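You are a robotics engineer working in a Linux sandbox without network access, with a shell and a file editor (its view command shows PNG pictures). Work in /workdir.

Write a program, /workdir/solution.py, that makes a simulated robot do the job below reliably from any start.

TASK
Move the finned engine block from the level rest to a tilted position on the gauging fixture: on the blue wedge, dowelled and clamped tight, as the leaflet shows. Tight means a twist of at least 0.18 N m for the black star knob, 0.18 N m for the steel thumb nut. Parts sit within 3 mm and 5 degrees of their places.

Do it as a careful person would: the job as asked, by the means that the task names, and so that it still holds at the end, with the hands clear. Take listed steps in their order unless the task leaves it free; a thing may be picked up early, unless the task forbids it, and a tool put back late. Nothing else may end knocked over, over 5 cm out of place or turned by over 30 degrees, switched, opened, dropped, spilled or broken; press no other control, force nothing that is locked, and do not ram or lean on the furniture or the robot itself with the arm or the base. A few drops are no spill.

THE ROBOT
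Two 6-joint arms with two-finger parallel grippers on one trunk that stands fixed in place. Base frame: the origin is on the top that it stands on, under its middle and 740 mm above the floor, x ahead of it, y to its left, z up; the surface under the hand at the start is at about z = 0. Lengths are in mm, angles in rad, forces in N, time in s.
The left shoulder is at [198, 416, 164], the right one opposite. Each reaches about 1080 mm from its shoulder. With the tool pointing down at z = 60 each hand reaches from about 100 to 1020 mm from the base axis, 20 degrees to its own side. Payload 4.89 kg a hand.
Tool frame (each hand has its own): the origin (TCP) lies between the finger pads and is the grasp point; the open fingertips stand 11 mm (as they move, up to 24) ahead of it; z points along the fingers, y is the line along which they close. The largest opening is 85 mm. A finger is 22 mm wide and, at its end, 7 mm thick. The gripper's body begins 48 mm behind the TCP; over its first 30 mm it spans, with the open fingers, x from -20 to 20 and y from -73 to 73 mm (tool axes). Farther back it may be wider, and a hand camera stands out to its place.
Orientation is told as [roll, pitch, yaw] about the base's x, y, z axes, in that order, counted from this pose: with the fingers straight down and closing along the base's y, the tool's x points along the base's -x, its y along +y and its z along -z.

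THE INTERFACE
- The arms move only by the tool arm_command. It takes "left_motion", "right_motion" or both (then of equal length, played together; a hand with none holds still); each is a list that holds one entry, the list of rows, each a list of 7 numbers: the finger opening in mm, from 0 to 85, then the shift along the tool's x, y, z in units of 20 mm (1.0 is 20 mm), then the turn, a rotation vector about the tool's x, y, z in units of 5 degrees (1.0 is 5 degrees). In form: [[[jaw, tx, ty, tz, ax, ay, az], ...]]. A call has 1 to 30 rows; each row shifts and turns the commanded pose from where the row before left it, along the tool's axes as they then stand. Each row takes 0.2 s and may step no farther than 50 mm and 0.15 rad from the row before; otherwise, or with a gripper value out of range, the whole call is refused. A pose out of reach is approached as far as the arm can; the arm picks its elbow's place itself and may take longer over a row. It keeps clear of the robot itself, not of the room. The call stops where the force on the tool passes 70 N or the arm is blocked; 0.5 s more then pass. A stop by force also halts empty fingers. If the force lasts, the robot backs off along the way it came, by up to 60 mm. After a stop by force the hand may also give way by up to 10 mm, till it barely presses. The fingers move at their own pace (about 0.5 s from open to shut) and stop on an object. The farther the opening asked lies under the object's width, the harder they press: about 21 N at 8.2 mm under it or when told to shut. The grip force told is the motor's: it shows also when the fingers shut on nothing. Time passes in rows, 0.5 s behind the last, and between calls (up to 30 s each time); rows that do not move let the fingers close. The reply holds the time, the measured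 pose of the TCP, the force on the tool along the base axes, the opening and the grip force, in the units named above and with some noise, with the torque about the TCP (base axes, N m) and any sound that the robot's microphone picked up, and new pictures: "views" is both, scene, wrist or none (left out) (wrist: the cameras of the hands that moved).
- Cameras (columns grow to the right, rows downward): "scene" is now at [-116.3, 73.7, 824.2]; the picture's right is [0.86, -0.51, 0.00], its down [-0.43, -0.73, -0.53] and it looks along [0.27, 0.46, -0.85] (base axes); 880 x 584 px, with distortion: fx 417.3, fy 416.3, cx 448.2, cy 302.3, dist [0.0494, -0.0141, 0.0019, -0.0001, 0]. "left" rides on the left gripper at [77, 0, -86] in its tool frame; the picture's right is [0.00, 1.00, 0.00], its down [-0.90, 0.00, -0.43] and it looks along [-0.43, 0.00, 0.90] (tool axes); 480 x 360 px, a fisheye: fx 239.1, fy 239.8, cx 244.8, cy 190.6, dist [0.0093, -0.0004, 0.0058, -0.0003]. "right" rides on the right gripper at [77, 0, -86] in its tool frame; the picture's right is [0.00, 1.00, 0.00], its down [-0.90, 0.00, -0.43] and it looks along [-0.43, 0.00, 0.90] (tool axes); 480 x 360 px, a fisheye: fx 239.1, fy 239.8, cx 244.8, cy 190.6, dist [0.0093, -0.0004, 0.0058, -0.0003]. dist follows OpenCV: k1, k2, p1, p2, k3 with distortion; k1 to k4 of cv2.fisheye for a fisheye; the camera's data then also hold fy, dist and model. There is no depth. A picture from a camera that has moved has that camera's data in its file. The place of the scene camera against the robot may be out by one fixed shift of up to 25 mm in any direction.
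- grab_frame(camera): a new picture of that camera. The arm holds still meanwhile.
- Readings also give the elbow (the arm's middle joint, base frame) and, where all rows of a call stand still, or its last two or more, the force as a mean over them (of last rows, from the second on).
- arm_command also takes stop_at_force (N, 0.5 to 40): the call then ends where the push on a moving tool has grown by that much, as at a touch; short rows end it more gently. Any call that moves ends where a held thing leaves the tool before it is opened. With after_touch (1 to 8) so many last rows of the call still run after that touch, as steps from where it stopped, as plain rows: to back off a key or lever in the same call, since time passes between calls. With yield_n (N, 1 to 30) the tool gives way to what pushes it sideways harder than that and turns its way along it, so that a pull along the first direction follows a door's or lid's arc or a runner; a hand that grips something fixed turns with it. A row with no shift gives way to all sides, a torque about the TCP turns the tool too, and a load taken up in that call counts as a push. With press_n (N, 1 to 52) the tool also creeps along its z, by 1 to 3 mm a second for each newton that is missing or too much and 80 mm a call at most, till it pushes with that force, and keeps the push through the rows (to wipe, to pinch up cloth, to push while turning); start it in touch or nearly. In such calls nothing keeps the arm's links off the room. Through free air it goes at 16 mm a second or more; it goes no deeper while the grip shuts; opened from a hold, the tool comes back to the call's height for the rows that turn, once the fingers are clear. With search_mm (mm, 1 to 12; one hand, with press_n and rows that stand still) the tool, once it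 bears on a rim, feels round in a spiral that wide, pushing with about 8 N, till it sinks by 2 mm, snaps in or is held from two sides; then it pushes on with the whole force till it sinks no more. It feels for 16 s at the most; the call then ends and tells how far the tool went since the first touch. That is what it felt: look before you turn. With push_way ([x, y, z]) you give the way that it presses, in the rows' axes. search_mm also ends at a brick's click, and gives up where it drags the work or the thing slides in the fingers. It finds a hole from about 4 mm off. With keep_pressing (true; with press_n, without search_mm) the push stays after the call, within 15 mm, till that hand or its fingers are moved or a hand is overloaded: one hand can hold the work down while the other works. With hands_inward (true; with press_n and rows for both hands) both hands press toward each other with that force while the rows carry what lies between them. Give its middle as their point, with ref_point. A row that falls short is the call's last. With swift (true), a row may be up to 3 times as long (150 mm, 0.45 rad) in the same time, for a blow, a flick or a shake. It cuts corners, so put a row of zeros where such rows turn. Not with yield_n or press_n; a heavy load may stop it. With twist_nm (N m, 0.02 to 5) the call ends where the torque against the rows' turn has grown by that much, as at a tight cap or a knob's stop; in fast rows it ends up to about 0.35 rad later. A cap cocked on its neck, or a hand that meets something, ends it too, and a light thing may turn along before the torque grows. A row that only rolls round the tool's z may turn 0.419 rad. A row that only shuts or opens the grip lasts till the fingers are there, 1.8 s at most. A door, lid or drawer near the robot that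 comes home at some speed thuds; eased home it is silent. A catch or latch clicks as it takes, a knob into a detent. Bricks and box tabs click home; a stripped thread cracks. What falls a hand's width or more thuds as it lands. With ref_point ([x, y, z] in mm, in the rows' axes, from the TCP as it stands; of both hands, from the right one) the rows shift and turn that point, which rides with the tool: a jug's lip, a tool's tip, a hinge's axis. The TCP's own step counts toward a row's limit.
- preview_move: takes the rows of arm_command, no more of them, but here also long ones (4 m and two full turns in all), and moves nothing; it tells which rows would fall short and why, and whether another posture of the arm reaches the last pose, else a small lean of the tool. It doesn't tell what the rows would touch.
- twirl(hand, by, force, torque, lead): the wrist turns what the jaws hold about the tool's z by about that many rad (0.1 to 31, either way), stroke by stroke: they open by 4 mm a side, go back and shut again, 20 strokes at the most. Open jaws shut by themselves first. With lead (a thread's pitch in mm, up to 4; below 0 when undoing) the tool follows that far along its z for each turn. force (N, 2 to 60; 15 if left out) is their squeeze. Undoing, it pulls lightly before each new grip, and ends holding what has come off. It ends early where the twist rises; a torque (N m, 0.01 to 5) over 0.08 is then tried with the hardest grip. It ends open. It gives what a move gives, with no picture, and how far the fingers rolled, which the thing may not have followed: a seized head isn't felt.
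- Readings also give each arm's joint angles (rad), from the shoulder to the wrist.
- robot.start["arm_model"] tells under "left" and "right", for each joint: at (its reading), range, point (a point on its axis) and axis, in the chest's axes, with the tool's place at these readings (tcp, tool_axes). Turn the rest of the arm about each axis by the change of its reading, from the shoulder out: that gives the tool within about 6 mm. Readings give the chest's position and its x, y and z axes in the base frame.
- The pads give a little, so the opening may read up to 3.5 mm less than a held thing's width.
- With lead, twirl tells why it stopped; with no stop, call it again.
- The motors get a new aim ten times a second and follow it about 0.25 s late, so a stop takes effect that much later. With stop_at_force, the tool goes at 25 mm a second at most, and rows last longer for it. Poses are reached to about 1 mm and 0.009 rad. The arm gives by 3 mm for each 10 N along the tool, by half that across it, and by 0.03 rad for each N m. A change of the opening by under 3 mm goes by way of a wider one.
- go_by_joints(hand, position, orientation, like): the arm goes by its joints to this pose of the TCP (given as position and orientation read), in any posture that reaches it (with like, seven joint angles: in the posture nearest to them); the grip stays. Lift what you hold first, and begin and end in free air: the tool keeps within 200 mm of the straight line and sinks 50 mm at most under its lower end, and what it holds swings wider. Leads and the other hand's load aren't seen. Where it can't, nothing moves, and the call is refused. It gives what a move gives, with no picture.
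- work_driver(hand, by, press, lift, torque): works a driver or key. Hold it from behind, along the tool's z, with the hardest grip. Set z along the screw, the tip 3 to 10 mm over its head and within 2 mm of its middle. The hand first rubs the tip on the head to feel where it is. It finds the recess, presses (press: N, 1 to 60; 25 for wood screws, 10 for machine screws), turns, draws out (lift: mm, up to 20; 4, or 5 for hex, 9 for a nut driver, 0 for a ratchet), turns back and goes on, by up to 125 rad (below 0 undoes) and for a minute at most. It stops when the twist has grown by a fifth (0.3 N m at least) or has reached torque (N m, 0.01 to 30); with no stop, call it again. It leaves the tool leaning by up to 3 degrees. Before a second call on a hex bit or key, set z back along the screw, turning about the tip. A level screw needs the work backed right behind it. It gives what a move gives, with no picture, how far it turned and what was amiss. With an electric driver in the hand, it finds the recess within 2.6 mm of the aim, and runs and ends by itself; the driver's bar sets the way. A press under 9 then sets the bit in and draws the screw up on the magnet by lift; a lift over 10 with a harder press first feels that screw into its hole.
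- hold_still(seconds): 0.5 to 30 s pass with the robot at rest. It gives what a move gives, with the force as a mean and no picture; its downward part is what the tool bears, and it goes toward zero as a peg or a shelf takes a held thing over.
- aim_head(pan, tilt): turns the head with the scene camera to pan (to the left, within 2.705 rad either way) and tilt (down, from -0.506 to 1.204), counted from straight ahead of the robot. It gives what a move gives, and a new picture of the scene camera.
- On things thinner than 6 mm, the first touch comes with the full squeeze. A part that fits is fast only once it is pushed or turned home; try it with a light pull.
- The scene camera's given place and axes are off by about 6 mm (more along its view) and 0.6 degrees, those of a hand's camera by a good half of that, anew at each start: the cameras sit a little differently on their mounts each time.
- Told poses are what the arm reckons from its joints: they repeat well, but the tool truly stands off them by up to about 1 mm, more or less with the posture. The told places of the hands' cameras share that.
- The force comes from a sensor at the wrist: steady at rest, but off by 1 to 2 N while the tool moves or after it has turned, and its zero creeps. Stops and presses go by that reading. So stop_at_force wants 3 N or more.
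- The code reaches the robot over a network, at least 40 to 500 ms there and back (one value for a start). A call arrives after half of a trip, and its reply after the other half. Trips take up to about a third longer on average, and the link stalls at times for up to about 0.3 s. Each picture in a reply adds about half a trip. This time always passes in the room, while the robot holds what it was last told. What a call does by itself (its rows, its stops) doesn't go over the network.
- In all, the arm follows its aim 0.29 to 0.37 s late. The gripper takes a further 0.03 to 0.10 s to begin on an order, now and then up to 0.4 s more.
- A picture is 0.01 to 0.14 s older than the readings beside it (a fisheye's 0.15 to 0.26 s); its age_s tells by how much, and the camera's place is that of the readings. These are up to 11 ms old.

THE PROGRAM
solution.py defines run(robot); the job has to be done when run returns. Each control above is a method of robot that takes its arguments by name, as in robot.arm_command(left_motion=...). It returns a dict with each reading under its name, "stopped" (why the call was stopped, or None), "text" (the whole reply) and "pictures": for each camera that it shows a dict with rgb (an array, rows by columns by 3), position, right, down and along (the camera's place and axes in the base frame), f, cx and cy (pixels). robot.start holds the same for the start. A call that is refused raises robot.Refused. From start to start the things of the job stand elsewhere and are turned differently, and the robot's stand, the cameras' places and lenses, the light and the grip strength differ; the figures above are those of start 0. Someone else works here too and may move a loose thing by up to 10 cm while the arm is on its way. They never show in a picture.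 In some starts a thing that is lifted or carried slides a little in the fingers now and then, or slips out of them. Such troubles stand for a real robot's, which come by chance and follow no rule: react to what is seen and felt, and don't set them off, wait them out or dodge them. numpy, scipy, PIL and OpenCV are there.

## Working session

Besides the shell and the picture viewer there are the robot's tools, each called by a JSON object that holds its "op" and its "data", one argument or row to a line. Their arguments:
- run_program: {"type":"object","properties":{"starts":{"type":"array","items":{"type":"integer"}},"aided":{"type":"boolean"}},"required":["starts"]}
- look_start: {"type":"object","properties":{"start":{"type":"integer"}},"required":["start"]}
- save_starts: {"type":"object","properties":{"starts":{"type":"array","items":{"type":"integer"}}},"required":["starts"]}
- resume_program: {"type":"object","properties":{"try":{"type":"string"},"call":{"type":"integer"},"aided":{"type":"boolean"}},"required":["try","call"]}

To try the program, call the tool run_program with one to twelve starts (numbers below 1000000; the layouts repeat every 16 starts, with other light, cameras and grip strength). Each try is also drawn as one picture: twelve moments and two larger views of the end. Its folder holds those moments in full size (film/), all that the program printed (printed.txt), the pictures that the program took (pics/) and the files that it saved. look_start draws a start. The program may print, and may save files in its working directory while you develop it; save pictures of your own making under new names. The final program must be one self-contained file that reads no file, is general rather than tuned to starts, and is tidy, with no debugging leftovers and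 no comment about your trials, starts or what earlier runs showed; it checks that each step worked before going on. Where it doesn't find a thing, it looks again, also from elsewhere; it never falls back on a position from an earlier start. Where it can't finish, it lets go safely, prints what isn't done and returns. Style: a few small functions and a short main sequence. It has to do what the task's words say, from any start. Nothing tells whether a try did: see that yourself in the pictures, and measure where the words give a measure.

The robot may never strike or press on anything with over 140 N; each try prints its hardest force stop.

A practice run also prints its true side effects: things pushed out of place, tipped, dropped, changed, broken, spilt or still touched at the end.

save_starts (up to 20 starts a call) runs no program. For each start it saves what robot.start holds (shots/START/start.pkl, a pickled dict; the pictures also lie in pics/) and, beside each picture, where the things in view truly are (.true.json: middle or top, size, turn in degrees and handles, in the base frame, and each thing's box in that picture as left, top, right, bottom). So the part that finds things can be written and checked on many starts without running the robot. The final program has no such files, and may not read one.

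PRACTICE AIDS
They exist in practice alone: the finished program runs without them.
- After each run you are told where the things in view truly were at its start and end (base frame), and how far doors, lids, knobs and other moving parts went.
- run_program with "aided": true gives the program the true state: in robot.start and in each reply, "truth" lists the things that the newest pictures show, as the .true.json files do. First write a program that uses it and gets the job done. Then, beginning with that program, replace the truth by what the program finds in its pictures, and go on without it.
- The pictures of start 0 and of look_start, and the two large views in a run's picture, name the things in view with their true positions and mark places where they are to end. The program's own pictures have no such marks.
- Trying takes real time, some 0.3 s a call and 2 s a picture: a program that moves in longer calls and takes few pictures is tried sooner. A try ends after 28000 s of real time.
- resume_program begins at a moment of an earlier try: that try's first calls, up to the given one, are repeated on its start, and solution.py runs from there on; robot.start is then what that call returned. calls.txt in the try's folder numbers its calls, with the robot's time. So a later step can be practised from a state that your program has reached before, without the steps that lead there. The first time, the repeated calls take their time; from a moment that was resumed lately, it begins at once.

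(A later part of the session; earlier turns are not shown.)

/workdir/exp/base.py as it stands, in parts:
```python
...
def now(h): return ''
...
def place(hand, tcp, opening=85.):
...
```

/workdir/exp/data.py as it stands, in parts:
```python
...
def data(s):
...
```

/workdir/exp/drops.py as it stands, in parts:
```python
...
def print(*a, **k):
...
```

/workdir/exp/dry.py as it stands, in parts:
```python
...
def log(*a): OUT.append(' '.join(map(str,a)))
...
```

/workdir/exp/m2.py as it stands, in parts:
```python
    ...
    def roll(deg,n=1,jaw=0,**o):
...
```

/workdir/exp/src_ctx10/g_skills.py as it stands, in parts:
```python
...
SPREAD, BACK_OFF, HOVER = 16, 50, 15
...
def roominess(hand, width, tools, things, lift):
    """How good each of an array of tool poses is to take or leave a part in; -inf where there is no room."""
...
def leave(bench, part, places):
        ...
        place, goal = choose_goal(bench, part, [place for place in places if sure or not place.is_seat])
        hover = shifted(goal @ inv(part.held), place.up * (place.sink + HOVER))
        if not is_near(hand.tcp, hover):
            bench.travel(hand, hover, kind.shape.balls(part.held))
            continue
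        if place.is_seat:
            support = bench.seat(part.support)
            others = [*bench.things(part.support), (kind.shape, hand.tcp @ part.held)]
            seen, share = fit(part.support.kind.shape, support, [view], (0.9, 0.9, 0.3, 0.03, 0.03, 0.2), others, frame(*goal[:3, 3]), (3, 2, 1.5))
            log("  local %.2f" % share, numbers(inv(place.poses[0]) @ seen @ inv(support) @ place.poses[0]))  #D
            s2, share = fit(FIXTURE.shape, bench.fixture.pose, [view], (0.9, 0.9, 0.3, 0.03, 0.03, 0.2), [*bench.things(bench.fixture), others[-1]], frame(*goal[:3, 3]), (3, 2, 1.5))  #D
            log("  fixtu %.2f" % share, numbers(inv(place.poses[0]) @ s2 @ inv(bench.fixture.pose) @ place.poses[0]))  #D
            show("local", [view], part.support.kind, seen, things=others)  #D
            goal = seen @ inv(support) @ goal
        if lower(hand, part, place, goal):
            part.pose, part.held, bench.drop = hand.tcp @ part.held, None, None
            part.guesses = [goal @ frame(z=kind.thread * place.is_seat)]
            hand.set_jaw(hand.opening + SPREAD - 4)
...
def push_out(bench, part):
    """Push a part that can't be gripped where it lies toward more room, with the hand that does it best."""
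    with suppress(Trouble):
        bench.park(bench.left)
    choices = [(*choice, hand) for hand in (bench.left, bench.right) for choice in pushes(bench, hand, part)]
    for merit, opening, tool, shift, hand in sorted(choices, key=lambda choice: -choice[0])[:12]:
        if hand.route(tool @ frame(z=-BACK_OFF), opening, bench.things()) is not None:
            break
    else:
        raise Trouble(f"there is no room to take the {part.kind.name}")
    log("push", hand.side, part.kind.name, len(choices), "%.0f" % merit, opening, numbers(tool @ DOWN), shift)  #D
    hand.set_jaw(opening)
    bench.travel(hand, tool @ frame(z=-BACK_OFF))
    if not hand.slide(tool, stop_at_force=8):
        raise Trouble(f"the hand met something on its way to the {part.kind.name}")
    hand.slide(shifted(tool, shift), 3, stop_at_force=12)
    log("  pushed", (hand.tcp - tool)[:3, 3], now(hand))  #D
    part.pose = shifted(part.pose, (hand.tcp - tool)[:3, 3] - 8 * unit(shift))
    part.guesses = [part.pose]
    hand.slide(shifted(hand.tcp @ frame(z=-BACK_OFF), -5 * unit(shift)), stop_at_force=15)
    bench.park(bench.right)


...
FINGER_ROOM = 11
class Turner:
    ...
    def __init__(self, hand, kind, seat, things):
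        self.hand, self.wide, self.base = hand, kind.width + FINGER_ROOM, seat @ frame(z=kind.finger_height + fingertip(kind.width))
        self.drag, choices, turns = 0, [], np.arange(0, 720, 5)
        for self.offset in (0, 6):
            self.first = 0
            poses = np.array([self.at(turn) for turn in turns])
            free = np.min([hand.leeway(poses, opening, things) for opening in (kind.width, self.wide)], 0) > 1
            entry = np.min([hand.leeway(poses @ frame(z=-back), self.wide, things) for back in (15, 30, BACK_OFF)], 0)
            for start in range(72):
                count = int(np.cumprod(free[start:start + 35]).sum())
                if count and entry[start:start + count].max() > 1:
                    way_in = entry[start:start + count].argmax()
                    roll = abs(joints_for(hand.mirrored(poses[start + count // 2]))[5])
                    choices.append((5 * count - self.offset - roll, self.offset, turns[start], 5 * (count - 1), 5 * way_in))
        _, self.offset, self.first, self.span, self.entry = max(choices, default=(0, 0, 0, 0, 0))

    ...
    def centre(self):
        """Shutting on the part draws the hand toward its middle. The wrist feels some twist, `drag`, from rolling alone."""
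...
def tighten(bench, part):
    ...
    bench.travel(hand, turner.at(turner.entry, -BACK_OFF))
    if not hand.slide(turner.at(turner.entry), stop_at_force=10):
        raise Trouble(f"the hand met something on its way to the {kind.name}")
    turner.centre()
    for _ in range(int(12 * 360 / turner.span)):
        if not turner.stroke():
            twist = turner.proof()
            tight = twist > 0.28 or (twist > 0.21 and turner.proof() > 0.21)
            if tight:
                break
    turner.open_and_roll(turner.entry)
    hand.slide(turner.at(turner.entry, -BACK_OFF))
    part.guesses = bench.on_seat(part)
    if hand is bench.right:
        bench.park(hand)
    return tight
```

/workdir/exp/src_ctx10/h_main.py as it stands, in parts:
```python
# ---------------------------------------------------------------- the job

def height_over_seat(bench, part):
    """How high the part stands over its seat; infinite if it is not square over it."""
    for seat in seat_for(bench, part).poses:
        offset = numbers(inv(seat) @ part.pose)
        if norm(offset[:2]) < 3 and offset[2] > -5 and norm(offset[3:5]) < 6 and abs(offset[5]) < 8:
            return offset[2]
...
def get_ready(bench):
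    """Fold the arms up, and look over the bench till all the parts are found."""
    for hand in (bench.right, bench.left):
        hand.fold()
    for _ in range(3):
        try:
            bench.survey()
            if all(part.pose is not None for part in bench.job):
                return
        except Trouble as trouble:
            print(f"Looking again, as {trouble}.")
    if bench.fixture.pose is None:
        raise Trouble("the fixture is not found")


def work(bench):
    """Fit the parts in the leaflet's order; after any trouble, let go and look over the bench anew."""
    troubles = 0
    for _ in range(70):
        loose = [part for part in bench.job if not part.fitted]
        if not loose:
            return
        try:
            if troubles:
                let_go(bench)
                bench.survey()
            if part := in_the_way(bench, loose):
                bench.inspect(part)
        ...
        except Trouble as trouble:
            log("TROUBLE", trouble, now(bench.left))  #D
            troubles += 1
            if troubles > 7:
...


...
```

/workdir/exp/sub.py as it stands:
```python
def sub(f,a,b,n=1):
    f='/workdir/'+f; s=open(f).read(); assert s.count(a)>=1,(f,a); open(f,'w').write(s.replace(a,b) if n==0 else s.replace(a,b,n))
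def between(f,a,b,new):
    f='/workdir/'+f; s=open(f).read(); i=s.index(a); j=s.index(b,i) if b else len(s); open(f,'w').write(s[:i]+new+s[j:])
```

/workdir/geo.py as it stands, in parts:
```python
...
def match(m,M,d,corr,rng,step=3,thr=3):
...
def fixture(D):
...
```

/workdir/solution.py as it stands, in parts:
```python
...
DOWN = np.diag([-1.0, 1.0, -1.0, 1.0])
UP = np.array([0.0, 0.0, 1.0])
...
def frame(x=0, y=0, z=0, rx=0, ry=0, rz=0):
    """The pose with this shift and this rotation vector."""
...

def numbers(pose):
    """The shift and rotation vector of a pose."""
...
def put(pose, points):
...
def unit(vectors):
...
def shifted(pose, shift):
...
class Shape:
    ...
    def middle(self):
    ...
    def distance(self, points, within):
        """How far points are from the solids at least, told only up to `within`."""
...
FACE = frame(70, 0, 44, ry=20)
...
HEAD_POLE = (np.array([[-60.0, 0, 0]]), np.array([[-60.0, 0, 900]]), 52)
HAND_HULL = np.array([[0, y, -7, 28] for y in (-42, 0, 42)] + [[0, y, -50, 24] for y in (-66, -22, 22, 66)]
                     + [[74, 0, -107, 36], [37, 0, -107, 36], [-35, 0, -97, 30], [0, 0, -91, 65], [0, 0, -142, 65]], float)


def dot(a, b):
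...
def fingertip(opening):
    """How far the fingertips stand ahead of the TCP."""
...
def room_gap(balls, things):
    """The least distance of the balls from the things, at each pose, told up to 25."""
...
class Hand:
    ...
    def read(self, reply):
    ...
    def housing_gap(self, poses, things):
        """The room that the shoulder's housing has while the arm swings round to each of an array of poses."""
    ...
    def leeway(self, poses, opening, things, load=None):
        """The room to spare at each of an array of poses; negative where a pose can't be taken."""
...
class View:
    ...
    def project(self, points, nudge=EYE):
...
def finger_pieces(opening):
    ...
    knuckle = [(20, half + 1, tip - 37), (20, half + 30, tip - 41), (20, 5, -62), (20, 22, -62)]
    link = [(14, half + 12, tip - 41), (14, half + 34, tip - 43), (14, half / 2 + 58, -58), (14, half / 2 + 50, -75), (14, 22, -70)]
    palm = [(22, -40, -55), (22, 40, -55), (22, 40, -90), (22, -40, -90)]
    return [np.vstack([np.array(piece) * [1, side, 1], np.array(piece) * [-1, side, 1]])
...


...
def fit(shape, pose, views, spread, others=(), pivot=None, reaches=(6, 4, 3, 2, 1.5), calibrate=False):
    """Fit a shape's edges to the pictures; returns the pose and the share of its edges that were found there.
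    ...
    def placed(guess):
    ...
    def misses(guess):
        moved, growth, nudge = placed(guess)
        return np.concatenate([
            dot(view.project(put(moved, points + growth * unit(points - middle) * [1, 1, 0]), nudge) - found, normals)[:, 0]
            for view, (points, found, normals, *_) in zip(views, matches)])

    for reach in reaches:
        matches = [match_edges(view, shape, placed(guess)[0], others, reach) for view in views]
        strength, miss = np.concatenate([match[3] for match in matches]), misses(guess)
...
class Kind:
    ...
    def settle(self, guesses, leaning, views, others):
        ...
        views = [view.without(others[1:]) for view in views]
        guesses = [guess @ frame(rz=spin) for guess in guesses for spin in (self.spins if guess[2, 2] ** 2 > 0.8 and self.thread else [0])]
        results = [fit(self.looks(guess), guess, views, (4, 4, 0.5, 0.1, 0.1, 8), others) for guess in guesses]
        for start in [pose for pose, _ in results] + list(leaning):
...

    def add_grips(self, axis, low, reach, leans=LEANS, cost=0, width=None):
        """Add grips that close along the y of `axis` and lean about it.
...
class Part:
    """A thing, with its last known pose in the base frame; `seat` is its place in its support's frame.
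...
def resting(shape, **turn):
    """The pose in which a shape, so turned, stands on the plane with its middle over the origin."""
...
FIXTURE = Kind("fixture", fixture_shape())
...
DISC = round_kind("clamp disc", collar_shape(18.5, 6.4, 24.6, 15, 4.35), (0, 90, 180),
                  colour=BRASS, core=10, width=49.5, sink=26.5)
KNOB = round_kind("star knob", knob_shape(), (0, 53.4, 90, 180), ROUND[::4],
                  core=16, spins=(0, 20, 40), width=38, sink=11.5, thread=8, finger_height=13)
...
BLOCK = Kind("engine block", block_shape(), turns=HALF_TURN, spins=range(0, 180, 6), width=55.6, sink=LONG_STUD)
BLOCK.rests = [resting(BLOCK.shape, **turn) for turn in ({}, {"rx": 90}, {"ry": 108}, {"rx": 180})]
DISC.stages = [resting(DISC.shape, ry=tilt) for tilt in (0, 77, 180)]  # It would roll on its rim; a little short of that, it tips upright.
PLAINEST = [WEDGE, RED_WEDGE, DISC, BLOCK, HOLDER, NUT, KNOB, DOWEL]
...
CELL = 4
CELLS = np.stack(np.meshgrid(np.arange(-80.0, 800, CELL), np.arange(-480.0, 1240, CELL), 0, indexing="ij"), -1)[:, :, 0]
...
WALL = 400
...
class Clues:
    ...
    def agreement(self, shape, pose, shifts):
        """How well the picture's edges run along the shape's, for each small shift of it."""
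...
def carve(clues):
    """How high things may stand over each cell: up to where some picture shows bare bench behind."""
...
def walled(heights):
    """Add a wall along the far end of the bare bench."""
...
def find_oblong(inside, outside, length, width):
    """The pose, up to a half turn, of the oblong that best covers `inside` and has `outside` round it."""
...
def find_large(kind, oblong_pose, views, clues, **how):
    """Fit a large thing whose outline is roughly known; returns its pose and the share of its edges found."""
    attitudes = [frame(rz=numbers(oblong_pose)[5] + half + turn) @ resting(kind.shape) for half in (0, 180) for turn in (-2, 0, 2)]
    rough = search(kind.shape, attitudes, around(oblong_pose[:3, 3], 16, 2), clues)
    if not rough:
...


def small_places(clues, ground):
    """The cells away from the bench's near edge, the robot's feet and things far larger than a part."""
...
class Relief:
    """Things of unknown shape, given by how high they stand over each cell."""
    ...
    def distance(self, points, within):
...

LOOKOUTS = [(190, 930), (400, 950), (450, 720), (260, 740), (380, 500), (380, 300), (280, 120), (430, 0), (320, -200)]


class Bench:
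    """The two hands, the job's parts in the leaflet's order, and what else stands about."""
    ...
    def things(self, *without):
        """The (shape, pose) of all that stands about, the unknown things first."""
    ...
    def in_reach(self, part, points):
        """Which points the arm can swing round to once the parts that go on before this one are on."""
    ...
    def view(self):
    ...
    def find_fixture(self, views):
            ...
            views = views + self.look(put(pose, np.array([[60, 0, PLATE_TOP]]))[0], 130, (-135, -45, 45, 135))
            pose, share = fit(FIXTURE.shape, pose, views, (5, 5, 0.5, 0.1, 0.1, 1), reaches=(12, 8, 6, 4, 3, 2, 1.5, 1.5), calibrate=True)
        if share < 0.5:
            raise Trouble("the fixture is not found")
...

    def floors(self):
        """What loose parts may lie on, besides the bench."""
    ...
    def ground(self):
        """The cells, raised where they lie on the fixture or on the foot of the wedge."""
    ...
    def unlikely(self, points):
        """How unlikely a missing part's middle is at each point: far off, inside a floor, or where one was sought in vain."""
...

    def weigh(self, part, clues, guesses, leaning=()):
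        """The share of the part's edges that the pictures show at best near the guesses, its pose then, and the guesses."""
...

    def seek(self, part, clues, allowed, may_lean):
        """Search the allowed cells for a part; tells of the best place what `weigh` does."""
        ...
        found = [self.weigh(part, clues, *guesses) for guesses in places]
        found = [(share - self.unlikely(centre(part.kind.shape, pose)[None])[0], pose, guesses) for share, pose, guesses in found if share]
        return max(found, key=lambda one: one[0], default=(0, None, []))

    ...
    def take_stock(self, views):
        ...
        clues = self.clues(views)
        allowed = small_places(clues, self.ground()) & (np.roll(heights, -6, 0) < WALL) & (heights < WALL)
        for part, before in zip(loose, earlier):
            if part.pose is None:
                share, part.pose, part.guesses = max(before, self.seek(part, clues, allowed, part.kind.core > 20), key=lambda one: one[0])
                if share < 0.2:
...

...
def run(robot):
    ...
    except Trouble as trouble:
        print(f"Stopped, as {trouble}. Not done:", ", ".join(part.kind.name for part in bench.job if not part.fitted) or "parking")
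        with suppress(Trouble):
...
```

```bash
cd /workdir && grep -n '.\{121,130\}' src/*.py | grep -v '  #D$' | awk -F: '{l=$0; sub(/^[^:]*:[^:]*:/,"",l); if (length(l)>120 && length(l)<=130) print}' | cut -c1-160
```

```text
src/b_arm.py:12:                     + [[74, 0, -107, 36], [37, 0, -107, 36], [-35, 0, -97, 30], [0, 0, -91, 65], [0, 0, -142, 65]], float)
src/b_arm.py:136:    raised = [[frame(z=max(0, height - end[2, 3])) @ end for end in (start, goal)] for height in (80, 130, 180, 240, 320)]
src/b_arm.py:192:                               room_gap(hand, things), room_gap(arm, things) - 4, 5 * self.housing_gap(tcp, things) - 10,
src/c_fit.py:72:    pad = [(11, half, tip), (11, half + 8, tip), (11, half, tip - 38), (8, half + 15, tip - 22), (8, half + 15, tip - 38)]
src/c_fit.py:107:    profile = sum(cv2.remap(view.image, np.float32(across + k * tangents[:, None]), None, cv2.INTER_CUBIC) for k in (-1, 0, 1))
src/c_fit.py:114:    return points, pixels + shift[:, None] * normals, normals, weights * np.clip(peaks[best] / 0.07 - 0.25, 0, 1), weights
src/c_fit.py:135:            dot(view.project(put(moved, points + growth * unit(points - middle) * [1, 1, 0]), nudge) - found, normals)[:, 0]
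src/c_fit.py:149:    return placed(guess)[0], strength @ (abs(misses(guess)) < 0.8) / max(sum(match[4].sum() for match in matches), 8 * len(views))
src/d_parts.py:43:        """The pose that best fits the pictures, and its share; one that keeps the height and slope of a guess is preferred."""
src/d_parts.py:70:    `guesses` are the poses to try first in pictures. While it is in the fingers, `held` is its pose in the tool's frame.
src/d_parts.py:125:        small.add_grips(frame(z=length / 2, ry=-90) @ frame(0, aside, rz=-90), low, 16, [0], abs(aside) / 4 + low / 2, length)
src/e_find.py:103:            scores = sum(clue.agreement(shape, frame(*middle) @ attitude, patch - middle) for clue in near) / max(len(near), 2)
src/e_find.py:123:        within, without = (cv2.warpAffine(np.float32(mask.T), place[:2, [0, 1, 3]], (size, size), flags=cv2.WARP_INVERSE_MAP)
src/e_find.py:183:            *level, leaning = [[pose for _, pose in ones if norm(centre(kind.shape, pose) - middle) < 25][:1] for ones in found]
src/e_find.py:197:        return map_coordinates(self.gaps, (points - CELLS[0, 0]).T / (2 * CELL), order=1, mode="nearest").clip(0, within)
src/f_bench.py:16:                    Part(BLOCK, wedge, FACE), Part(DISC, wedge, FACE @ frame(z=73)), Part(KNOB, wedge, FACE @ frame(z=88))]
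src/f_bench.py:94:        lookouts = [frame(x + 20 * abs(change), y + 50 * change, 310, ry=25 if x < 330 else 10) @ frame(rz=25 * change) @ DOWN
src/f_bench.py:104:        pose, share = find_large(FIXTURE, find_oblong(heights > 0, heights == 0, 406, 126), views, clues, calibrate=True)
src/f_bench.py:137:        """How unlikely a missing part's middle is at each point: far off, inside a floor, or where one was sought in vain."""
src/f_bench.py:143:        """The share of the part's edges that the pictures show at best near the guesses, its pose then, and the guesses."""
src/f_bench.py:192:        """The share of the part's edges that near pictures show, and its pose; if it isn't plain at its guesses, search round."""
src/g_skills.py:29:    merits -= 0.1 * norm(points - bench.fixture.pose[:3, 3], axis=1) + 1000 * ~bench.in_reach(part, points + (-25, 25, 0))
src/g_skills.py:38:    """Places on the bare bench: for the part standing upright, then for its other stages, where it can be righted later."""
src/g_skills.py:46:                poses = poses[np.isfinite(roominess(bench.left, kind.width, poses[:, None] @ righting, things, 50 * UP)).any(1)]
src/g_skills.py:56:    for moved, opening in ((poses, width), (poses, wide), (poses @ frame(z=-BACK_OFF), wide), (shifted(poses, lift), width)):
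src/g_skills.py:72:    """A grip, if any, by which the part can be taken and left at the first place that allows it; its width; the part's turn."""
src/g_skills.py:236:            room = np.minimum(*(hand.leeway(poses, opening, bench.things()) for poses in (tools, tools @ frame(z=-BACK_OFF))))
src/g_skills.py:238:                room[room > 0] = np.minimum(room[room > 0], hand.leeway(shifted(tools[room > 0], shift), opening, things))
src/g_skills.py:317:                    choices.append((5 * count - self.offset - roll, self.offset, turns[start], 5 * (count - 1), 5 * way_in))
src/g_skills.py:330:        """Shutting on the part draws the hand toward its middle. The wrist feels some twist, `drag`, from rolling alone."""
src/g_skills.py:356:        """Turn on in small steps, till the twist is ample or the fingers have slipped past a corner; the most twist met."""
```

```bash
cd /workdir && python3 - <<'E'
exec(open('exp/sub.py').read())
b,c,d,e,f,g,h=['src/'+n+'.py' for n in('b_arm','c_fit','d_parts','e_find','f_bench','g_skills','h_main')]
sub(b,'''HAND_HULL = np.array([[0, y, -7, 28] for y in (-42, 0, 42)] + [[0, y, -50, 24] for y in (-66, -22, 22, 66)]
                     + [[74, 0, -107, 36], [37, 0, -107, 36], [-35, 0, -97, 30], [0, 0, -91, 65], [0, 0, -142, 65]], float)''',
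'''HAND_HULL = np.array([[0, y, -7, 28] for y in (-42, 0, 42)] + [[0, y, -50, 24] for y in (-66, -22, 22, 66)]
                     + [[74, 0, -107, 36], [37, 0, -107, 36], [-35, 0, -97, 30]]
                     + [[0, 0, -91, 65], [0, 0, -142, 65]], float)''')
sub(b,'''    raised = [[frame(z=max(0, height - end[2, 3])) @ end for end in (start, goal)] for height in (80, 130, 180, 240, 320)]''',
'''    raised = [[frame(z=max(0, z - end[2, 3])) @ end for end in (start, goal)] for z in (80, 130, 180, 240, 320)]''')
sub(b,'''                               room_gap(hand, things), room_gap(arm, things) - 4, 5 * self.housing_gap(tcp, things) - 10,
''','''                               room_gap(hand, things), room_gap(arm, things) - 4,
                               5 * self.housing_gap(tcp, things) - 10,
''')
sub(c,'''    pad = [(11, half, tip), (11, half + 8, tip), (11, half, tip - 38), (8, half + 15, tip - 22), (8, half + 15, tip - 38)]''',
'''    pad = [(11, half, tip), (11, half + 8, tip), (11, half, tip - 38),
           (8, half + 15, tip - 22), (8, half + 15, tip - 38)]''')
sub(c,'''    link = [(14, half + 12, tip - 41), (14, half + 34, tip - 43), (14, half / 2 + 58, -58), (14, half / 2 + 50, -75), (14, 22, -70)]''',
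'''    link = [(14, half + 12, tip - 41), (14, half + 34, tip - 43),
            (14, half / 2 + 58, -58), (14, half / 2 + 50, -75), (14, 22, -70)]''')
sub(c,'''    profile = sum(cv2.remap(view.image, np.float32(across + k * tangents[:, None]), None, cv2.INTER_CUBIC) for k in (-1, 0, 1))''',
'''    profile = sum(cv2.remap(view.image, np.float32(across + k * tangents[:, None]), None, cv2.INTER_CUBIC)
                  for k in (-1, 0, 1))''')
sub(c,'''    return points, pixels + shift[:, None] * normals, normals, weights * np.clip(peaks[best] / 0.07 - 0.25, 0, 1), weights''',
'''    strengths = weights * np.clip(peaks[best] / 0.07 - 0.25, 0, 1)
    return points, pixels + shift[:, None] * normals, normals, strengths, weights''')
sub(c,'''        moved, growth, nudge = placed(guess)
        return np.concatenate([
            dot(view.project(put(moved, points + growth * unit(points - middle) * [1, 1, 0]), nudge) - found, normals)[:, 0]
            for view, (points, found, normals, *_) in zip(views, matches)])
''','''        moved, growth, nudge = placed(guess)
        result = []
        for view, (points, found, normals, *_) in zip(views, matches):
            grown = put(moved, points + growth * unit(points - middle) * [1, 1, 0])
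            result.append(dot(view.project(grown, nudge) - found, normals)[:, 0])
        return np.concatenate(result)
''')
sub(c,'''    return placed(guess)[0], strength @ (abs(misses(guess)) < 0.8) / max(sum(match[4].sum() for match in matches), 8 * len(views))''',
'''    in_view = max(sum(match[4].sum() for match in matches), 8 * len(views))
    return placed(guess)[0], strength @ (abs(misses(guess)) < 0.8) / in_view''')
sub(d,'''"""The pose that best fits the pictures, and its share; one that keeps the height and slope of a guess is preferred."""''',
'''"""The pose that best fits the pictures, and its share; one as high and as sloped as a guess is preferred."""''')
sub(d,'''        guesses = [guess @ frame(rz=spin) for guess in guesses for spin in (self.spins if guess[2, 2] ** 2 > 0.8 and self.thread else [0])]''',
'''        guesses = [guess @ frame(rz=spin) for guess in guesses
                   for spin in (self.spins if guess[2, 2] ** 2 > 0.8 and self.thread else [0])]''')
sub(d,'''    `guesses` are the poses to try first in pictures. While it is in the fingers, `held` is its pose in the tool's frame.''',
'''    `guesses` are the poses to try first in pictures. In the fingers, `held` is its pose in the tool's frame.''')
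sub(d,'''        small.add_grips(frame(z=length / 2, ry=-90) @ frame(0, aside, rz=-90), low, 16, [0], abs(aside) / 4 + low / 2, length)''',
'''        end_to_end = frame(z=length / 2, ry=-90) @ frame(0, aside, rz=-90)
        small.add_grips(end_to_end, low, 16, [0], abs(aside) / 4 + low / 2, length)''')
sub(d,'''DISC.stages = [resting(DISC.shape, ry=tilt) for tilt in (0, 77, 180)]  # It would roll on its rim; a little short of that, it tips upright.''',
'''# The disc would roll on its rim; left a little short of that, it tips upright.
DISC.stages = [resting(DISC.shape, ry=tilt) for tilt in (0, 77, 180)]''')
sub(e,'''            scores = sum(clue.agreement(shape, frame(*middle) @ attitude, patch - middle) for clue in near) / max(len(near), 2)
            found.append((scores.max(), frame(*patch[scores.argmax()]) @ attitude))''',
'''            scores = sum(clue.agreement(shape, frame(*middle) @ attitude, patch - middle) for clue in near)
            found.append((scores.max() / max(len(near), 2), frame(*patch[scores.argmax()]) @ attitude))''')
sub(e,'''        within, without = (cv2.warpAffine(np.float32(mask.T), place[:2, [0, 1, 3]], (size, size), flags=cv2.WARP_INVERSE_MAP)
                           for mask in (inside, outside))''',
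'''        within, without = (cv2.warpAffine(np.float32(mask.T), place[:2, [0, 1, 3]], (size, size),
                                          flags=cv2.WARP_INVERSE_MAP) for mask in (inside, outside))''')
sub(e,'''    attitudes = [frame(rz=numbers(oblong_pose)[5] + half + turn) @ resting(kind.shape) for half in (0, 180) for turn in (-2, 0, 2)]''',
'''    attitudes = [frame(rz=numbers(oblong_pose)[5] + half + turn) @ resting(kind.shape)
                 for half in (0, 180) for turn in (-2, 0, 2)]''')
sub(e,'''            *level, leaning = [[pose for _, pose in ones if norm(centre(kind.shape, pose) - middle) < 25][:1] for ones in found]''',
'''            *level, leaning = [[pose for _, pose in ones if norm(centre(kind.shape, pose) - middle) < 25][:1]
                               for ones in found]''')
sub(e,'''        return map_coordinates(self.gaps, (points - CELLS[0, 0]).T / (2 * CELL), order=1, mode="nearest").clip(0, within)''',
'''        cells = (points - CELLS[0, 0]).T / (2 * CELL)
        return map_coordinates(self.gaps, cells, order=1, mode="nearest").clip(0, within)''')
sub(f,'''                    Part(BLOCK, wedge, FACE), Part(DISC, wedge, FACE @ frame(z=73)), Part(KNOB, wedge, FACE @ frame(z=88))]''',
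'''                    *(Part(kind, wedge, FACE @ frame(z=z)) for kind, z in ((BLOCK, 0), (DISC, 73), (KNOB, 88)))]''')
sub(f,'''        lookouts = [frame(x + 20 * abs(change), y + 50 * change, 310, ry=25 if x < 330 else 10) @ frame(rz=25 * change) @ DOWN
''','''        tool = frame(rz=25 * change) @ DOWN
        lookouts = [frame(x + 20 * abs(change), y + 50 * change, 310, ry=25 if x < 330 else 10) @ tool
''')
sub(f,'''        pose, share = find_large(FIXTURE, find_oblong(heights > 0, heights == 0, 406, 126), views, clues, calibrate=True)
        if share > 0.45:
            self.relief = Relief(walled(carve(clues)))''','''        outline = find_oblong(heights > 0, heights == 0, 406, 126)
        pose, share = find_large(FIXTURE, outline, views, clues, calibrate=True)
        if share > 0.45:
            self.relief = Relief(walled(carve(clues)))''')
sub(f,'''            pose, share = fit(FIXTURE.shape, pose, views, (5, 5, 0.5, 0.1, 0.1, 1), reaches=(12, 8, 6, 4, 3, 2, 1.5, 1.5), calibrate=True)''',
'''            pose, share = fit(FIXTURE.shape, pose, views, (5, 5, 0.5, 0.1, 0.1, 1),
                              reaches=(12, 8, 6, 4, 3, 2, 1.5, 1.5), calibrate=True)''')
between(f,'''        """How unlikely a missing part's middle''','''    def weigh''','''        """How unlikely a part is at each point: far from its fall, inside a floor, or where it was sought in vain."""
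        far = 0 if self.drop is None else norm((points - self.drop)[:, :2], axis=1) - 100
        buried = sum(floor.kind.shape.distance(put(inv(floor.pose), points), 9) < 3.5 for floor in self.floors())
        doubted = sum(norm(points - other, axis=1) < 25 for other in self.doubted)
        return np.clip(far / 2000, 0, 0.2) + 0.5 * buried + 0.12 * doubted

''')
sub(f,'''"""The share of the part's edges that the pictures show at best near the guesses, its pose then, and the guesses."""''',
'''"""The largest share of the part's edges that shows near the guesses, its pose then, and the guesses."""''')
sub(f,'''        found = [(share - self.unlikely(centre(part.kind.shape, pose)[None])[0], pose, guesses) for share, pose, guesses in found if share]''',
'''        found = [(share - self.unlikely(centre(part.kind.shape, pose)[None])[0], pose, guesses)
                 for share, pose, guesses in found if share]''')
sub(f,'''        allowed = small_places(clues, self.ground()) & (np.roll(heights, -6, 0) < WALL) & (heights < WALL)
''','''        allowed = small_places(clues, self.ground()) & (np.roll(heights, -6, 0) < WALL) & (heights < WALL)
        allowed &= norm(CELLS - put(self.fixture.pose, LEVEL_REST), axis=2) < WORKPLACE
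''')
sub(f,'''                share, part.pose, part.guesses = max(before, self.seek(part, clues, allowed, part.kind.core > 20), key=lambda one: one[0])''',
'''                anew = self.seek(part, clues, allowed, part.kind.core > 20)
                share, part.pose, part.guesses = max(before, anew, key=lambda one: one[0])''')
sub(f,'''"""The share of the part's edges that near pictures show, and its pose; if it isn't plain at its guesses, search round."""''',
'''"""The share of the part's edges that near pictures show, and its pose; search round if it isn't plain."""''')
sub(f,'''(430, 0), (320, -200)]
''','''(430, 0), (320, -200)]
# What lies farther than WORKPLACE from the fixture's level rest is taken to belong to other work, and is left alone.
LEVEL_REST, WORKPLACE = np.array([[-105.0, 0, 0]]), 620
''')
sub(g,'''    merits -= 0.1 * norm(points - bench.fixture.pose[:3, 3], axis=1) + 1000 * ~bench.in_reach(part, points + (-25, 25, 0))''',
'''    merits -= 0.1 * norm(points - bench.fixture.pose[:3, 3], axis=1)
    merits -= 1000 * ~bench.in_reach(part, points + (-25, 25, 0))''')
sub(g,'''"""Places on the bare bench: for the part standing upright, then for its other stages, where it can be righted later."""''',
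'''"""Places on the bare bench: for the part upright, then for its other stages, where it can be righted later."""''')
sub(g,'''                poses = poses[np.isfinite(roominess(bench.left, kind.width, poses[:, None] @ righting, things, 50 * UP)).any(1)]''',
'''                scores = roominess(bench.left, kind.width, poses[:, None] @ righting, things, 50 * UP)
                poses = poses[np.isfinite(scores).any(1)]''')
sub(g,'''    for moved, opening in ((poses, width), (poses, wide), (poses @ frame(z=-BACK_OFF), wide), (shifted(poses, lift), width)):''',
'''    backed, lifted = poses @ frame(z=-BACK_OFF), shifted(poses, lift)
    for moved, opening in ((poses, width), (poses, wide), (backed, wide), (lifted, width)):''')
sub(g,'''"""A grip, if any, by which the part can be taken and left at the first place that allows it; its width; the part's turn."""''',
'''"""A grip, if any, to take the part by and leave it at the first place that allows; its width; the part's pose."""''')
sub(g,'''            seen, share = fit(part.support.kind.shape, support, [view], (0.9, 0.9, 0.3, 0.03, 0.03, 0.2), others, frame(*goal[:3, 3]), (3, 2, 1.5))''',
'''            seen, share = fit(part.support.kind.shape, support, [view], (0.9, 0.9, 0.3, 0.03, 0.03, 0.2), others,
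                              frame(*goal[:3, 3]), (3, 2, 1.5))''')
sub(g,'''            room = np.minimum(*(hand.leeway(poses, opening, bench.things()) for poses in (tools, tools @ frame(z=-BACK_OFF))))
            for shift in np.outer(np.linspace(0, length + 8, length // 12 + 1)[1:], ahead):
                room[room > 0] = np.minimum(room[room > 0], hand.leeway(shifted(tools[room > 0], shift), opening, things))''',
'''            room = np.min([hand.leeway(tools @ frame(z=-back), opening, bench.things()) for back in (0, BACK_OFF)], 0)
            for shift in np.outer(np.linspace(0, length + 8, length // 12 + 1)[1:], ahead):
                free = room > 0
                room[free] = np.minimum(room[free], hand.leeway(shifted(tools[free], shift), opening, things))''')
sub(g,'''        self.hand, self.wide, self.base = hand, kind.width + FINGER_ROOM, seat @ frame(z=kind.finger_height + fingertip(kind.width))
        self.drag, choices, turns = 0, [], np.arange(0, 720, 5)''',
'''        self.hand, self.wide, self.drag = hand, kind.width + FINGER_ROOM, 0
        self.base = seat @ frame(z=kind.finger_height + fingertip(kind.width))
        choices, turns = [], np.arange(0, 720, 5)''')
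sub(g,'''                    choices.append((5 * count - self.offset - roll, self.offset, turns[start], 5 * (count - 1), 5 * way_in))''',
'''                    merit = 5 * count - self.offset - roll
                    choices.append((merit, self.offset, turns[start], 5 * (count - 1), 5 * way_in))''')
sub(g,'''"""Shutting on the part draws the hand toward its middle. The wrist feels some twist, `drag`, from rolling alone."""''',
'''"""Shutting on the part draws the hand toward its middle. Rolling alone makes the wrist feel `drag`."""''')
sub(g,'''"""Turn on in small steps, till the twist is ample or the fingers have slipped past a corner; the most twist met."""''',
'''"""Turn on in small steps, till the twist is ample or the fingers are past a corner; the most twist met."""''')
sub(g,'''            if tight:
                break
''','''            if tight:
                print(f"The {kind.name} is tight: it takes {twist:.2f} N m.")
                break
''')
sub(h,'''        print(f"Stopped, as {trouble}. Not done:", ", ".join(part.kind.name for part in bench.job if not part.fitted) or "parking")''',
'''        undone = ", ".join(part.kind.name for part in bench.job if not part.fitted)
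        print(f"Stopped, as {trouble}. Not done: {undone or 'taking the hand away'}.")''')
E
./build.sh final; grep -n '.\{121,\}' solution.py | cut -c1-200; python3 -m pyflakes solution.py; python3 -m pycodestyle --max-line-length=120 solution.py | head -20; grep -n "share" src/g_skills.py | grep -v '#D'
```

```text
1699 solution.py
103:    pose, share = fit(kind.looks(pose), pose, [view], (1.5, 1.5, 0.2, 0.1, 0.1, 1), bench.things(part))
108:    if share < 0.3:
138:        pose, share = fit(kind.looks(last), guess, views, (0.4, 0.3, 3, 0.3, 6 if swung else 0.3, 2), things, pads)
139:        results.append((pose, share - (0.12 + 0.2 * bool(swung)) / (1 + misses)))
140:    pose, share = max(results, key=lambda one: one[1])
143:    if share > 0.25:
145:    return share > 0.25
207:            seen, share = fit(part.support.kind.shape, support, [view], (0.9, 0.9, 0.3, 0.03, 0.03, 0.2), others,
python3.13: No module named pyflakes
python3.13: No module named pycodestyle
```

```bash
cd /workdir && python3 - <<'E'
exec(open('exp/sub.py').read())
g,h='src/g_skills.py','src/h_main.py'
sub(g,'''            seen, share = fit(part.support.kind.shape, support, [view], (0.9, 0.9, 0.3, 0.03, 0.03, 0.2), others,
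                              frame(*goal[:3, 3]), (3, 2, 1.5))
            log("  local %.2f" % share, numbers''','''            seen, _ = fit(part.support.kind.shape, support, [view], (0.9, 0.9, 0.3, 0.03, 0.03, 0.2), others,
                          frame(*goal[:3, 3]), (3, 2, 1.5))
            log("  local %.2f" % _, numbers''')
sub(h,'''# ---------------------------------------------------------------- the job

''','''# ---------------------------------------------------------------- the job

# Pictures that show too little can also leave a reckoning without data.
SETBACKS = (Trouble, ValueError, IndexError)


''')
sub(h,'except Trouble as trouble:','except SETBACKS as trouble:',0)
sub(h,'with suppress(Trouble):','with suppress(*SETBACKS):')
sub(h,'''            log("TROUBLE", trouble, now(bench.left))  #D
''','''            log("TROUBLE", trouble, now(bench.left), "" if isinstance(trouble, Trouble) else __import__("traceback").format_exc())  #D
''')
E
./build.sh final; python3 - <<'E'
import ast,re
s=open('/workdir/solution.py').read(); t=ast.parse(s)
names=[]
for n in t.body:
    if isinstance(n,(ast.Import,ast.ImportFrom)): names+=[a.asname or a.name for a in n.names]
    elif isinstance(n,(ast.FunctionDef,ast.ClassDef)):
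        names.append(n.name)
        if isinstance(n,ast.ClassDef): names+=[m.name for m in n.body if isinstance(m,ast.FunctionDef)]
    elif isinstance(n,ast.Assign): names+=[x.id for tg in n.targets for x in ast.walk(tg) if isinstance(x,ast.Name)]
print([n for n in names if len(re.findall(r'\b'+n+r'\b',s))<2])
# unused locals / args
for fn in ast.walk(t):
    if isinstance(fn,ast.FunctionDef):
        st={x.id for x in ast.walk(fn) if isinstance(x,ast.Name) and isinstance(x.ctx,ast.Store)}|{a.arg for a in fn.args.args}
        ld={x.id for x in ast.walk(fn) if isinstance(x,ast.Name) and isinstance(x.ctx,ast.Load)}
        u=st-ld-{'_','self'}
        if u: print(fn.name,u)
attrs={x.attr for x in ast.walk(t) if isinstance(x,ast.Attribute) and isinstance(x.ctx,ast.Store)}-{x.attr for x in ast.walk(t) if isinstance(x,ast.Attribute) and isinstance(x.ctx,ast.Load)}
print(attrs)
print(sorted(((n.end_lineno-n.lineno+1,n.name) for n in ast.walk(t) if isinstance(n,ast.FunctionDef)),reverse=True)[:12])
E
grep -n '.\{121,\}' solution.py | cut -c1-100; cat exp/dry.py | head -50
```

```text
1703 solution.py
[]
push_out {'merit'}
set()
[(36, 'fit'), (28, 'tighten'), (26, 'leave'), (23, 'work'), (23, 'take_stock'), (22, 'take'), (22, 'pushes'), (22, '__init__'), (20, 'check_hold'), (19, 'push_out'), (19, 'lower'), (19, 'leeway')]
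"kinematic dry run of the whole job (no vision, no physics): python3 exp/dry.py layout..."
exec(open('/workdir/exp/base.py').read()); exec(open('/workdir/exp/truth.py').read())
View.mount = CAM
import time
OUT=[]
def log(*a): OUT.append(' '.join(map(str,a)))
def show(*a,**k): pass
class Sim(Fake):
    Refused=ZeroDivisionError
    def __init__(s): super().__init__(); s.now=dict(s.start); s.t=0; s.calls=0
    def arm_command(s,**k):
        side='left' if 'left_motion' in k else 'right'; h=getattr(B,side); T=h.tcp; s.calls+=1
        for r in k[side+'_motion'][0]:
            assert k.get('swift') or (norm(r[1:4])*20<50 and (norm(r[4:])*5<8.59 or norm(r[4:6])<1e-6)),r
            T=T@frame(*np.array(r[1:4])*20,*np.array(r[4:])*5); s.t+=.2
        s.t+=.7; j=joints_for(h.mirrored(T)); assert np.isfinite(j).all()
        s.now={**s.now,**readings(side,j,r[0] or WIDTH[0]),'stopped':None,side+'_moment':np.zeros(3),side+'_ft_force':np.zeros(3)}; return s.now
WIDTH=[0]
class NoView:
    def without(s,t): return s
Bench.view=lambda s:NoView()
def fit(shape,pose,*a,**k): return pose,.9
def settle(s,g,l,v,o): return g[0],.9
Bench.map_the_rest=lambda s:None
_take=take
def take(b,p,g,w,pose): WIDTH[0]=w; _take(b,p,g,w,pose)
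Kind.settle=settle
def lower(hand,part,place,goal):
    hand.slide(shifted(goal@inv(part.held),place.up*part.kind.thread*place.is_seat)); o.append('%s%s'%(part.kind.name.split()[-1],'' if place.is_seat else '>R(%d,%d%s)'%(*goal[:2,3],'' if abs(goal[2,2])>.9 else ' lying'))+' '+'/'.join([l for l in OUT if l.startswith('grip')][-1].split()[-6:-1:2])); return True
Turner.stroke=lambda s:False
def proof(s): o.append('[%s o%d f%d s%d]'%(s.hand.side[0],s.offset,s.first,s.span)); return .4
Turner.proof=proof
def survey(s): s.sweep()
Bench.survey=survey
def scene(s):
    T=truth_of(s);B=Bench(Sim());c=T['blue'][0][0];f=frame(c[0]+25,c[1]+373,rz=-90);B.fixture.pose=f
    lf=T.get('leaflet',[(np.array([560,500,0]),-90,0)])[0];B.leaflet.pose=frame(*lf[0][:2],rz=lf[1]+90)
    B.parts[2].pose=f@frame(276,80);B.parts[3].pose=frame(*T['holder'][0][0][:2],rz=T['holder'][0][1]);B.job[0].pose=f@frame(276,-25)
    for p,t in zip(B.job[1:],(T['nut'][0],*T['dowel'],T['block'][0],T['disc'][0],T['knob'][0])):
        rest=p.kind.rests[int(t[2]>80)];p.pose=frame(*t[0][:2],(t[0][2]-39 if p.kind is BLOCK and t[2]<80 else 0),rz=t[1])@rest
    for p in B.job: p.guesses=[p.pose]
    B.relief=Relief(np.where(CELLS[...,0]>f[0,3]+400,WALL,0.));return B
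_look=Bench.look
def look(s,*a):
    v=_look(s,*a)
    if len(v)<2: o.append('(1view)')
    return v
Bench.look=look
if sys.argv[1:]:
  for s in map(int,sys.argv[1:]):
```

```bash
cd /workdir && export OMP_NUM_THREADS=1 && python3 - <<'E'
exec(open('exp/sub.py').read())
g='src/g_skills.py'
sub(g,'for merit, opening, tool, shift, hand in sorted(','for _, opening, tool, shift, hand in sorted(')
sub(g,'"%.0f" % merit, opening','"%.0f" % _, opening')
E
./build.sh; (python3 -u exp/dry.py 0 6 2>&1 | cut -c1-300) & (python3 -u exp/dry.py 15 8 2>&1 | cut -c1-300); wait; sed -n 1,40p exp/base.py | cut -c1-200
```

```text
1778 solution.py
The thumb nut is tight: it takes 0.40 N m.
The star knob is tight: it takes 0.40 N m.
0 26s robot 427s disc>R(480,760) 12.0/12.0/0 wedge 10.6/11.9/28 nut 11.7/9.0/10 [r o6 f105 s150] dowel 11.7/10.7/10 dowel 11.7/10.4/10 block 11.5/11.7/10 disc 12.0/8.5/0 knob 11.9/11.6/0 [l o0 f160 s170]
The thumb nut is tight: it takes 0.40 N m.
The star knob is tight: it takes 0.40 N m.
6 32s robot 524s dowel>R(400,920) 12.0/12.0/0 disc>R(440,200) 12.0/11.9/0 knob>R(400,440) 11.9/12.0/0 wedge 10.6/11.9/28 nut 10.6/9.2/20 [r o6 f105 s80] dowel 10.7/11.0/20 dowel 10.8/10.7/20 block>R(440,840) 0.5/9.9/60 block 11.7/11.3/10 disc 11.7/8.7/10 knob 11.7/11.8/10 [r o0 f115 s170]
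The thumb nut is tight: it takes 0.40 N m.
The star knob is tight: it takes 0.40 N m.
15 40s robot 402s wedge 10.5/11.8/28 nut 12.0/9.1/0 [l o6 f150 s105] dowel 12.0/10.4/0 dowel 11.7/10.7/10 block 11.6/11.3/10 disc 10.6/8.8/20 knob 12.0/11.6/0 [l o0 f235 s170]
The thumb nut is tight: it takes 0.40 N m.
The star knob is tight: it takes 0.40 N m.
8 28s robot 477s block>R(200,880) 11.4/12.0/10 knob>R(520,280) 11.9/12.0/0 wedge 10.6/11.9/28 nut 11.7/9.0/10 [r o6 f105 s150] dowel 11.7/10.7/10 dowel 10.2/10.7/20 block 11.7/11.7/10 disc 12.0/8.5/0 knob 12.0/11.6/0 [l o0 f160 s170]
"offline: loads src + debug stubs; view_of(file, opening)"
import glob, json, pickle, sys
for _f in sorted(glob.glob('/workdir/src/*.py')): exec(compile(open(_f).read(), _f, 'exec'))
np.set_printoptions(suppress=True, precision=2, linewidth=220)
def log(*a): print(*a)
def now(h): return ''
def said(h): return ''
def show(*a, **k): pass
def keep(*a): pass
def told(kind, pose): return np.r_[centre(kind.shape, pose), np.degrees(np.arctan2(pose[1, 0], pose[0, 0])), angle(pose[:3, 2], UP)].round(1)
CAM = frame(77, 0, -86); CAM[:3, :3] = Rotation.from_matrix(np.transpose([[0, 1, 0], [-.9, 0, -.43], [-.43, 0, .9]])).as_matrix()
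def view_of(f, opening=85):
    p = json.load(open(f.replace('.png', '.json'))); p['rgb'] = cv2.imread(f)[:, :, ::-1].copy()
    t = frame(*p['position']); t[:3, :3] = Rotation.from_matrix(np.transpose([p[k] for k in ("right", "down", "along")])).as_matrix()
    return View(p, t @ inv(CAM), opening, np.zeros((0, 4)))
def overlay(v, shape, pose, size=120, zoom=3.2, others=(), gamma=.6):
    c = v.project(centre(shape, pose)[None])[0].round().astype(int); h = size // 2
    raw = cv2.copyMakeBorder(v.picture['rgb'], 400, 400, 400, 400, 0)[c[1] + 400 - h:c[1] + 400 + h, c[0] + 400 - h:c[0] + 400 + h]
    im = cv2.resize((255 * (raw / 255.) ** gamma).astype(np.uint8), None, fx=zoom, fy=zoom, interpolation=cv2.INTER_CUBIC)
    for q in v.outline(shape, pose, others)[1]: cv2.circle(im, tuple(((q - c + h + .5) * zoom - .5).round().astype(int)), 1, (255, 0, 255), -1)
    return im[:, :, ::-1]
def montage(ims, n=4):
    ims = list(ims)
    while len(ims) % n: ims.append(0 * ims[0])
    cv2.imwrite('/workdir/pics/m.png', np.vstack([np.hstack(ims[i:i + n]) for i in range(0, len(ims), n)]))
KINDS = {k.name: k for k in PLAINEST + [FIXTURE, LEAFLET]}
_PICS = {}
def records(run):
    out = []
    with open('/workdir/runs/%s/record.pkl' % run, 'rb') as f:
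        while True:
            try: out.append(pickle.load(f)); out[-1]['run'] = run
            except EOFError: return out
def load(r):
    "views, kind, things of a record; sets the mount"
    run = r['run']
    if run not in _PICS:
        F = sorted(glob.glob('/workdir/runs/%s/pics/*_left.json' % run), key=lambda f: int(f.split('/')[-1].split('_')[0])); _PICS[run] = F, np.array([json.load(open(f))['position'] for f in F])
    F, P = _PICS[run]; View.mount = r['mount'] if norm(r['mount'][:3, 3]) > 50 else CAM @ r['mount']; views = []
    for pos, tcp, opening in r['views']:
```

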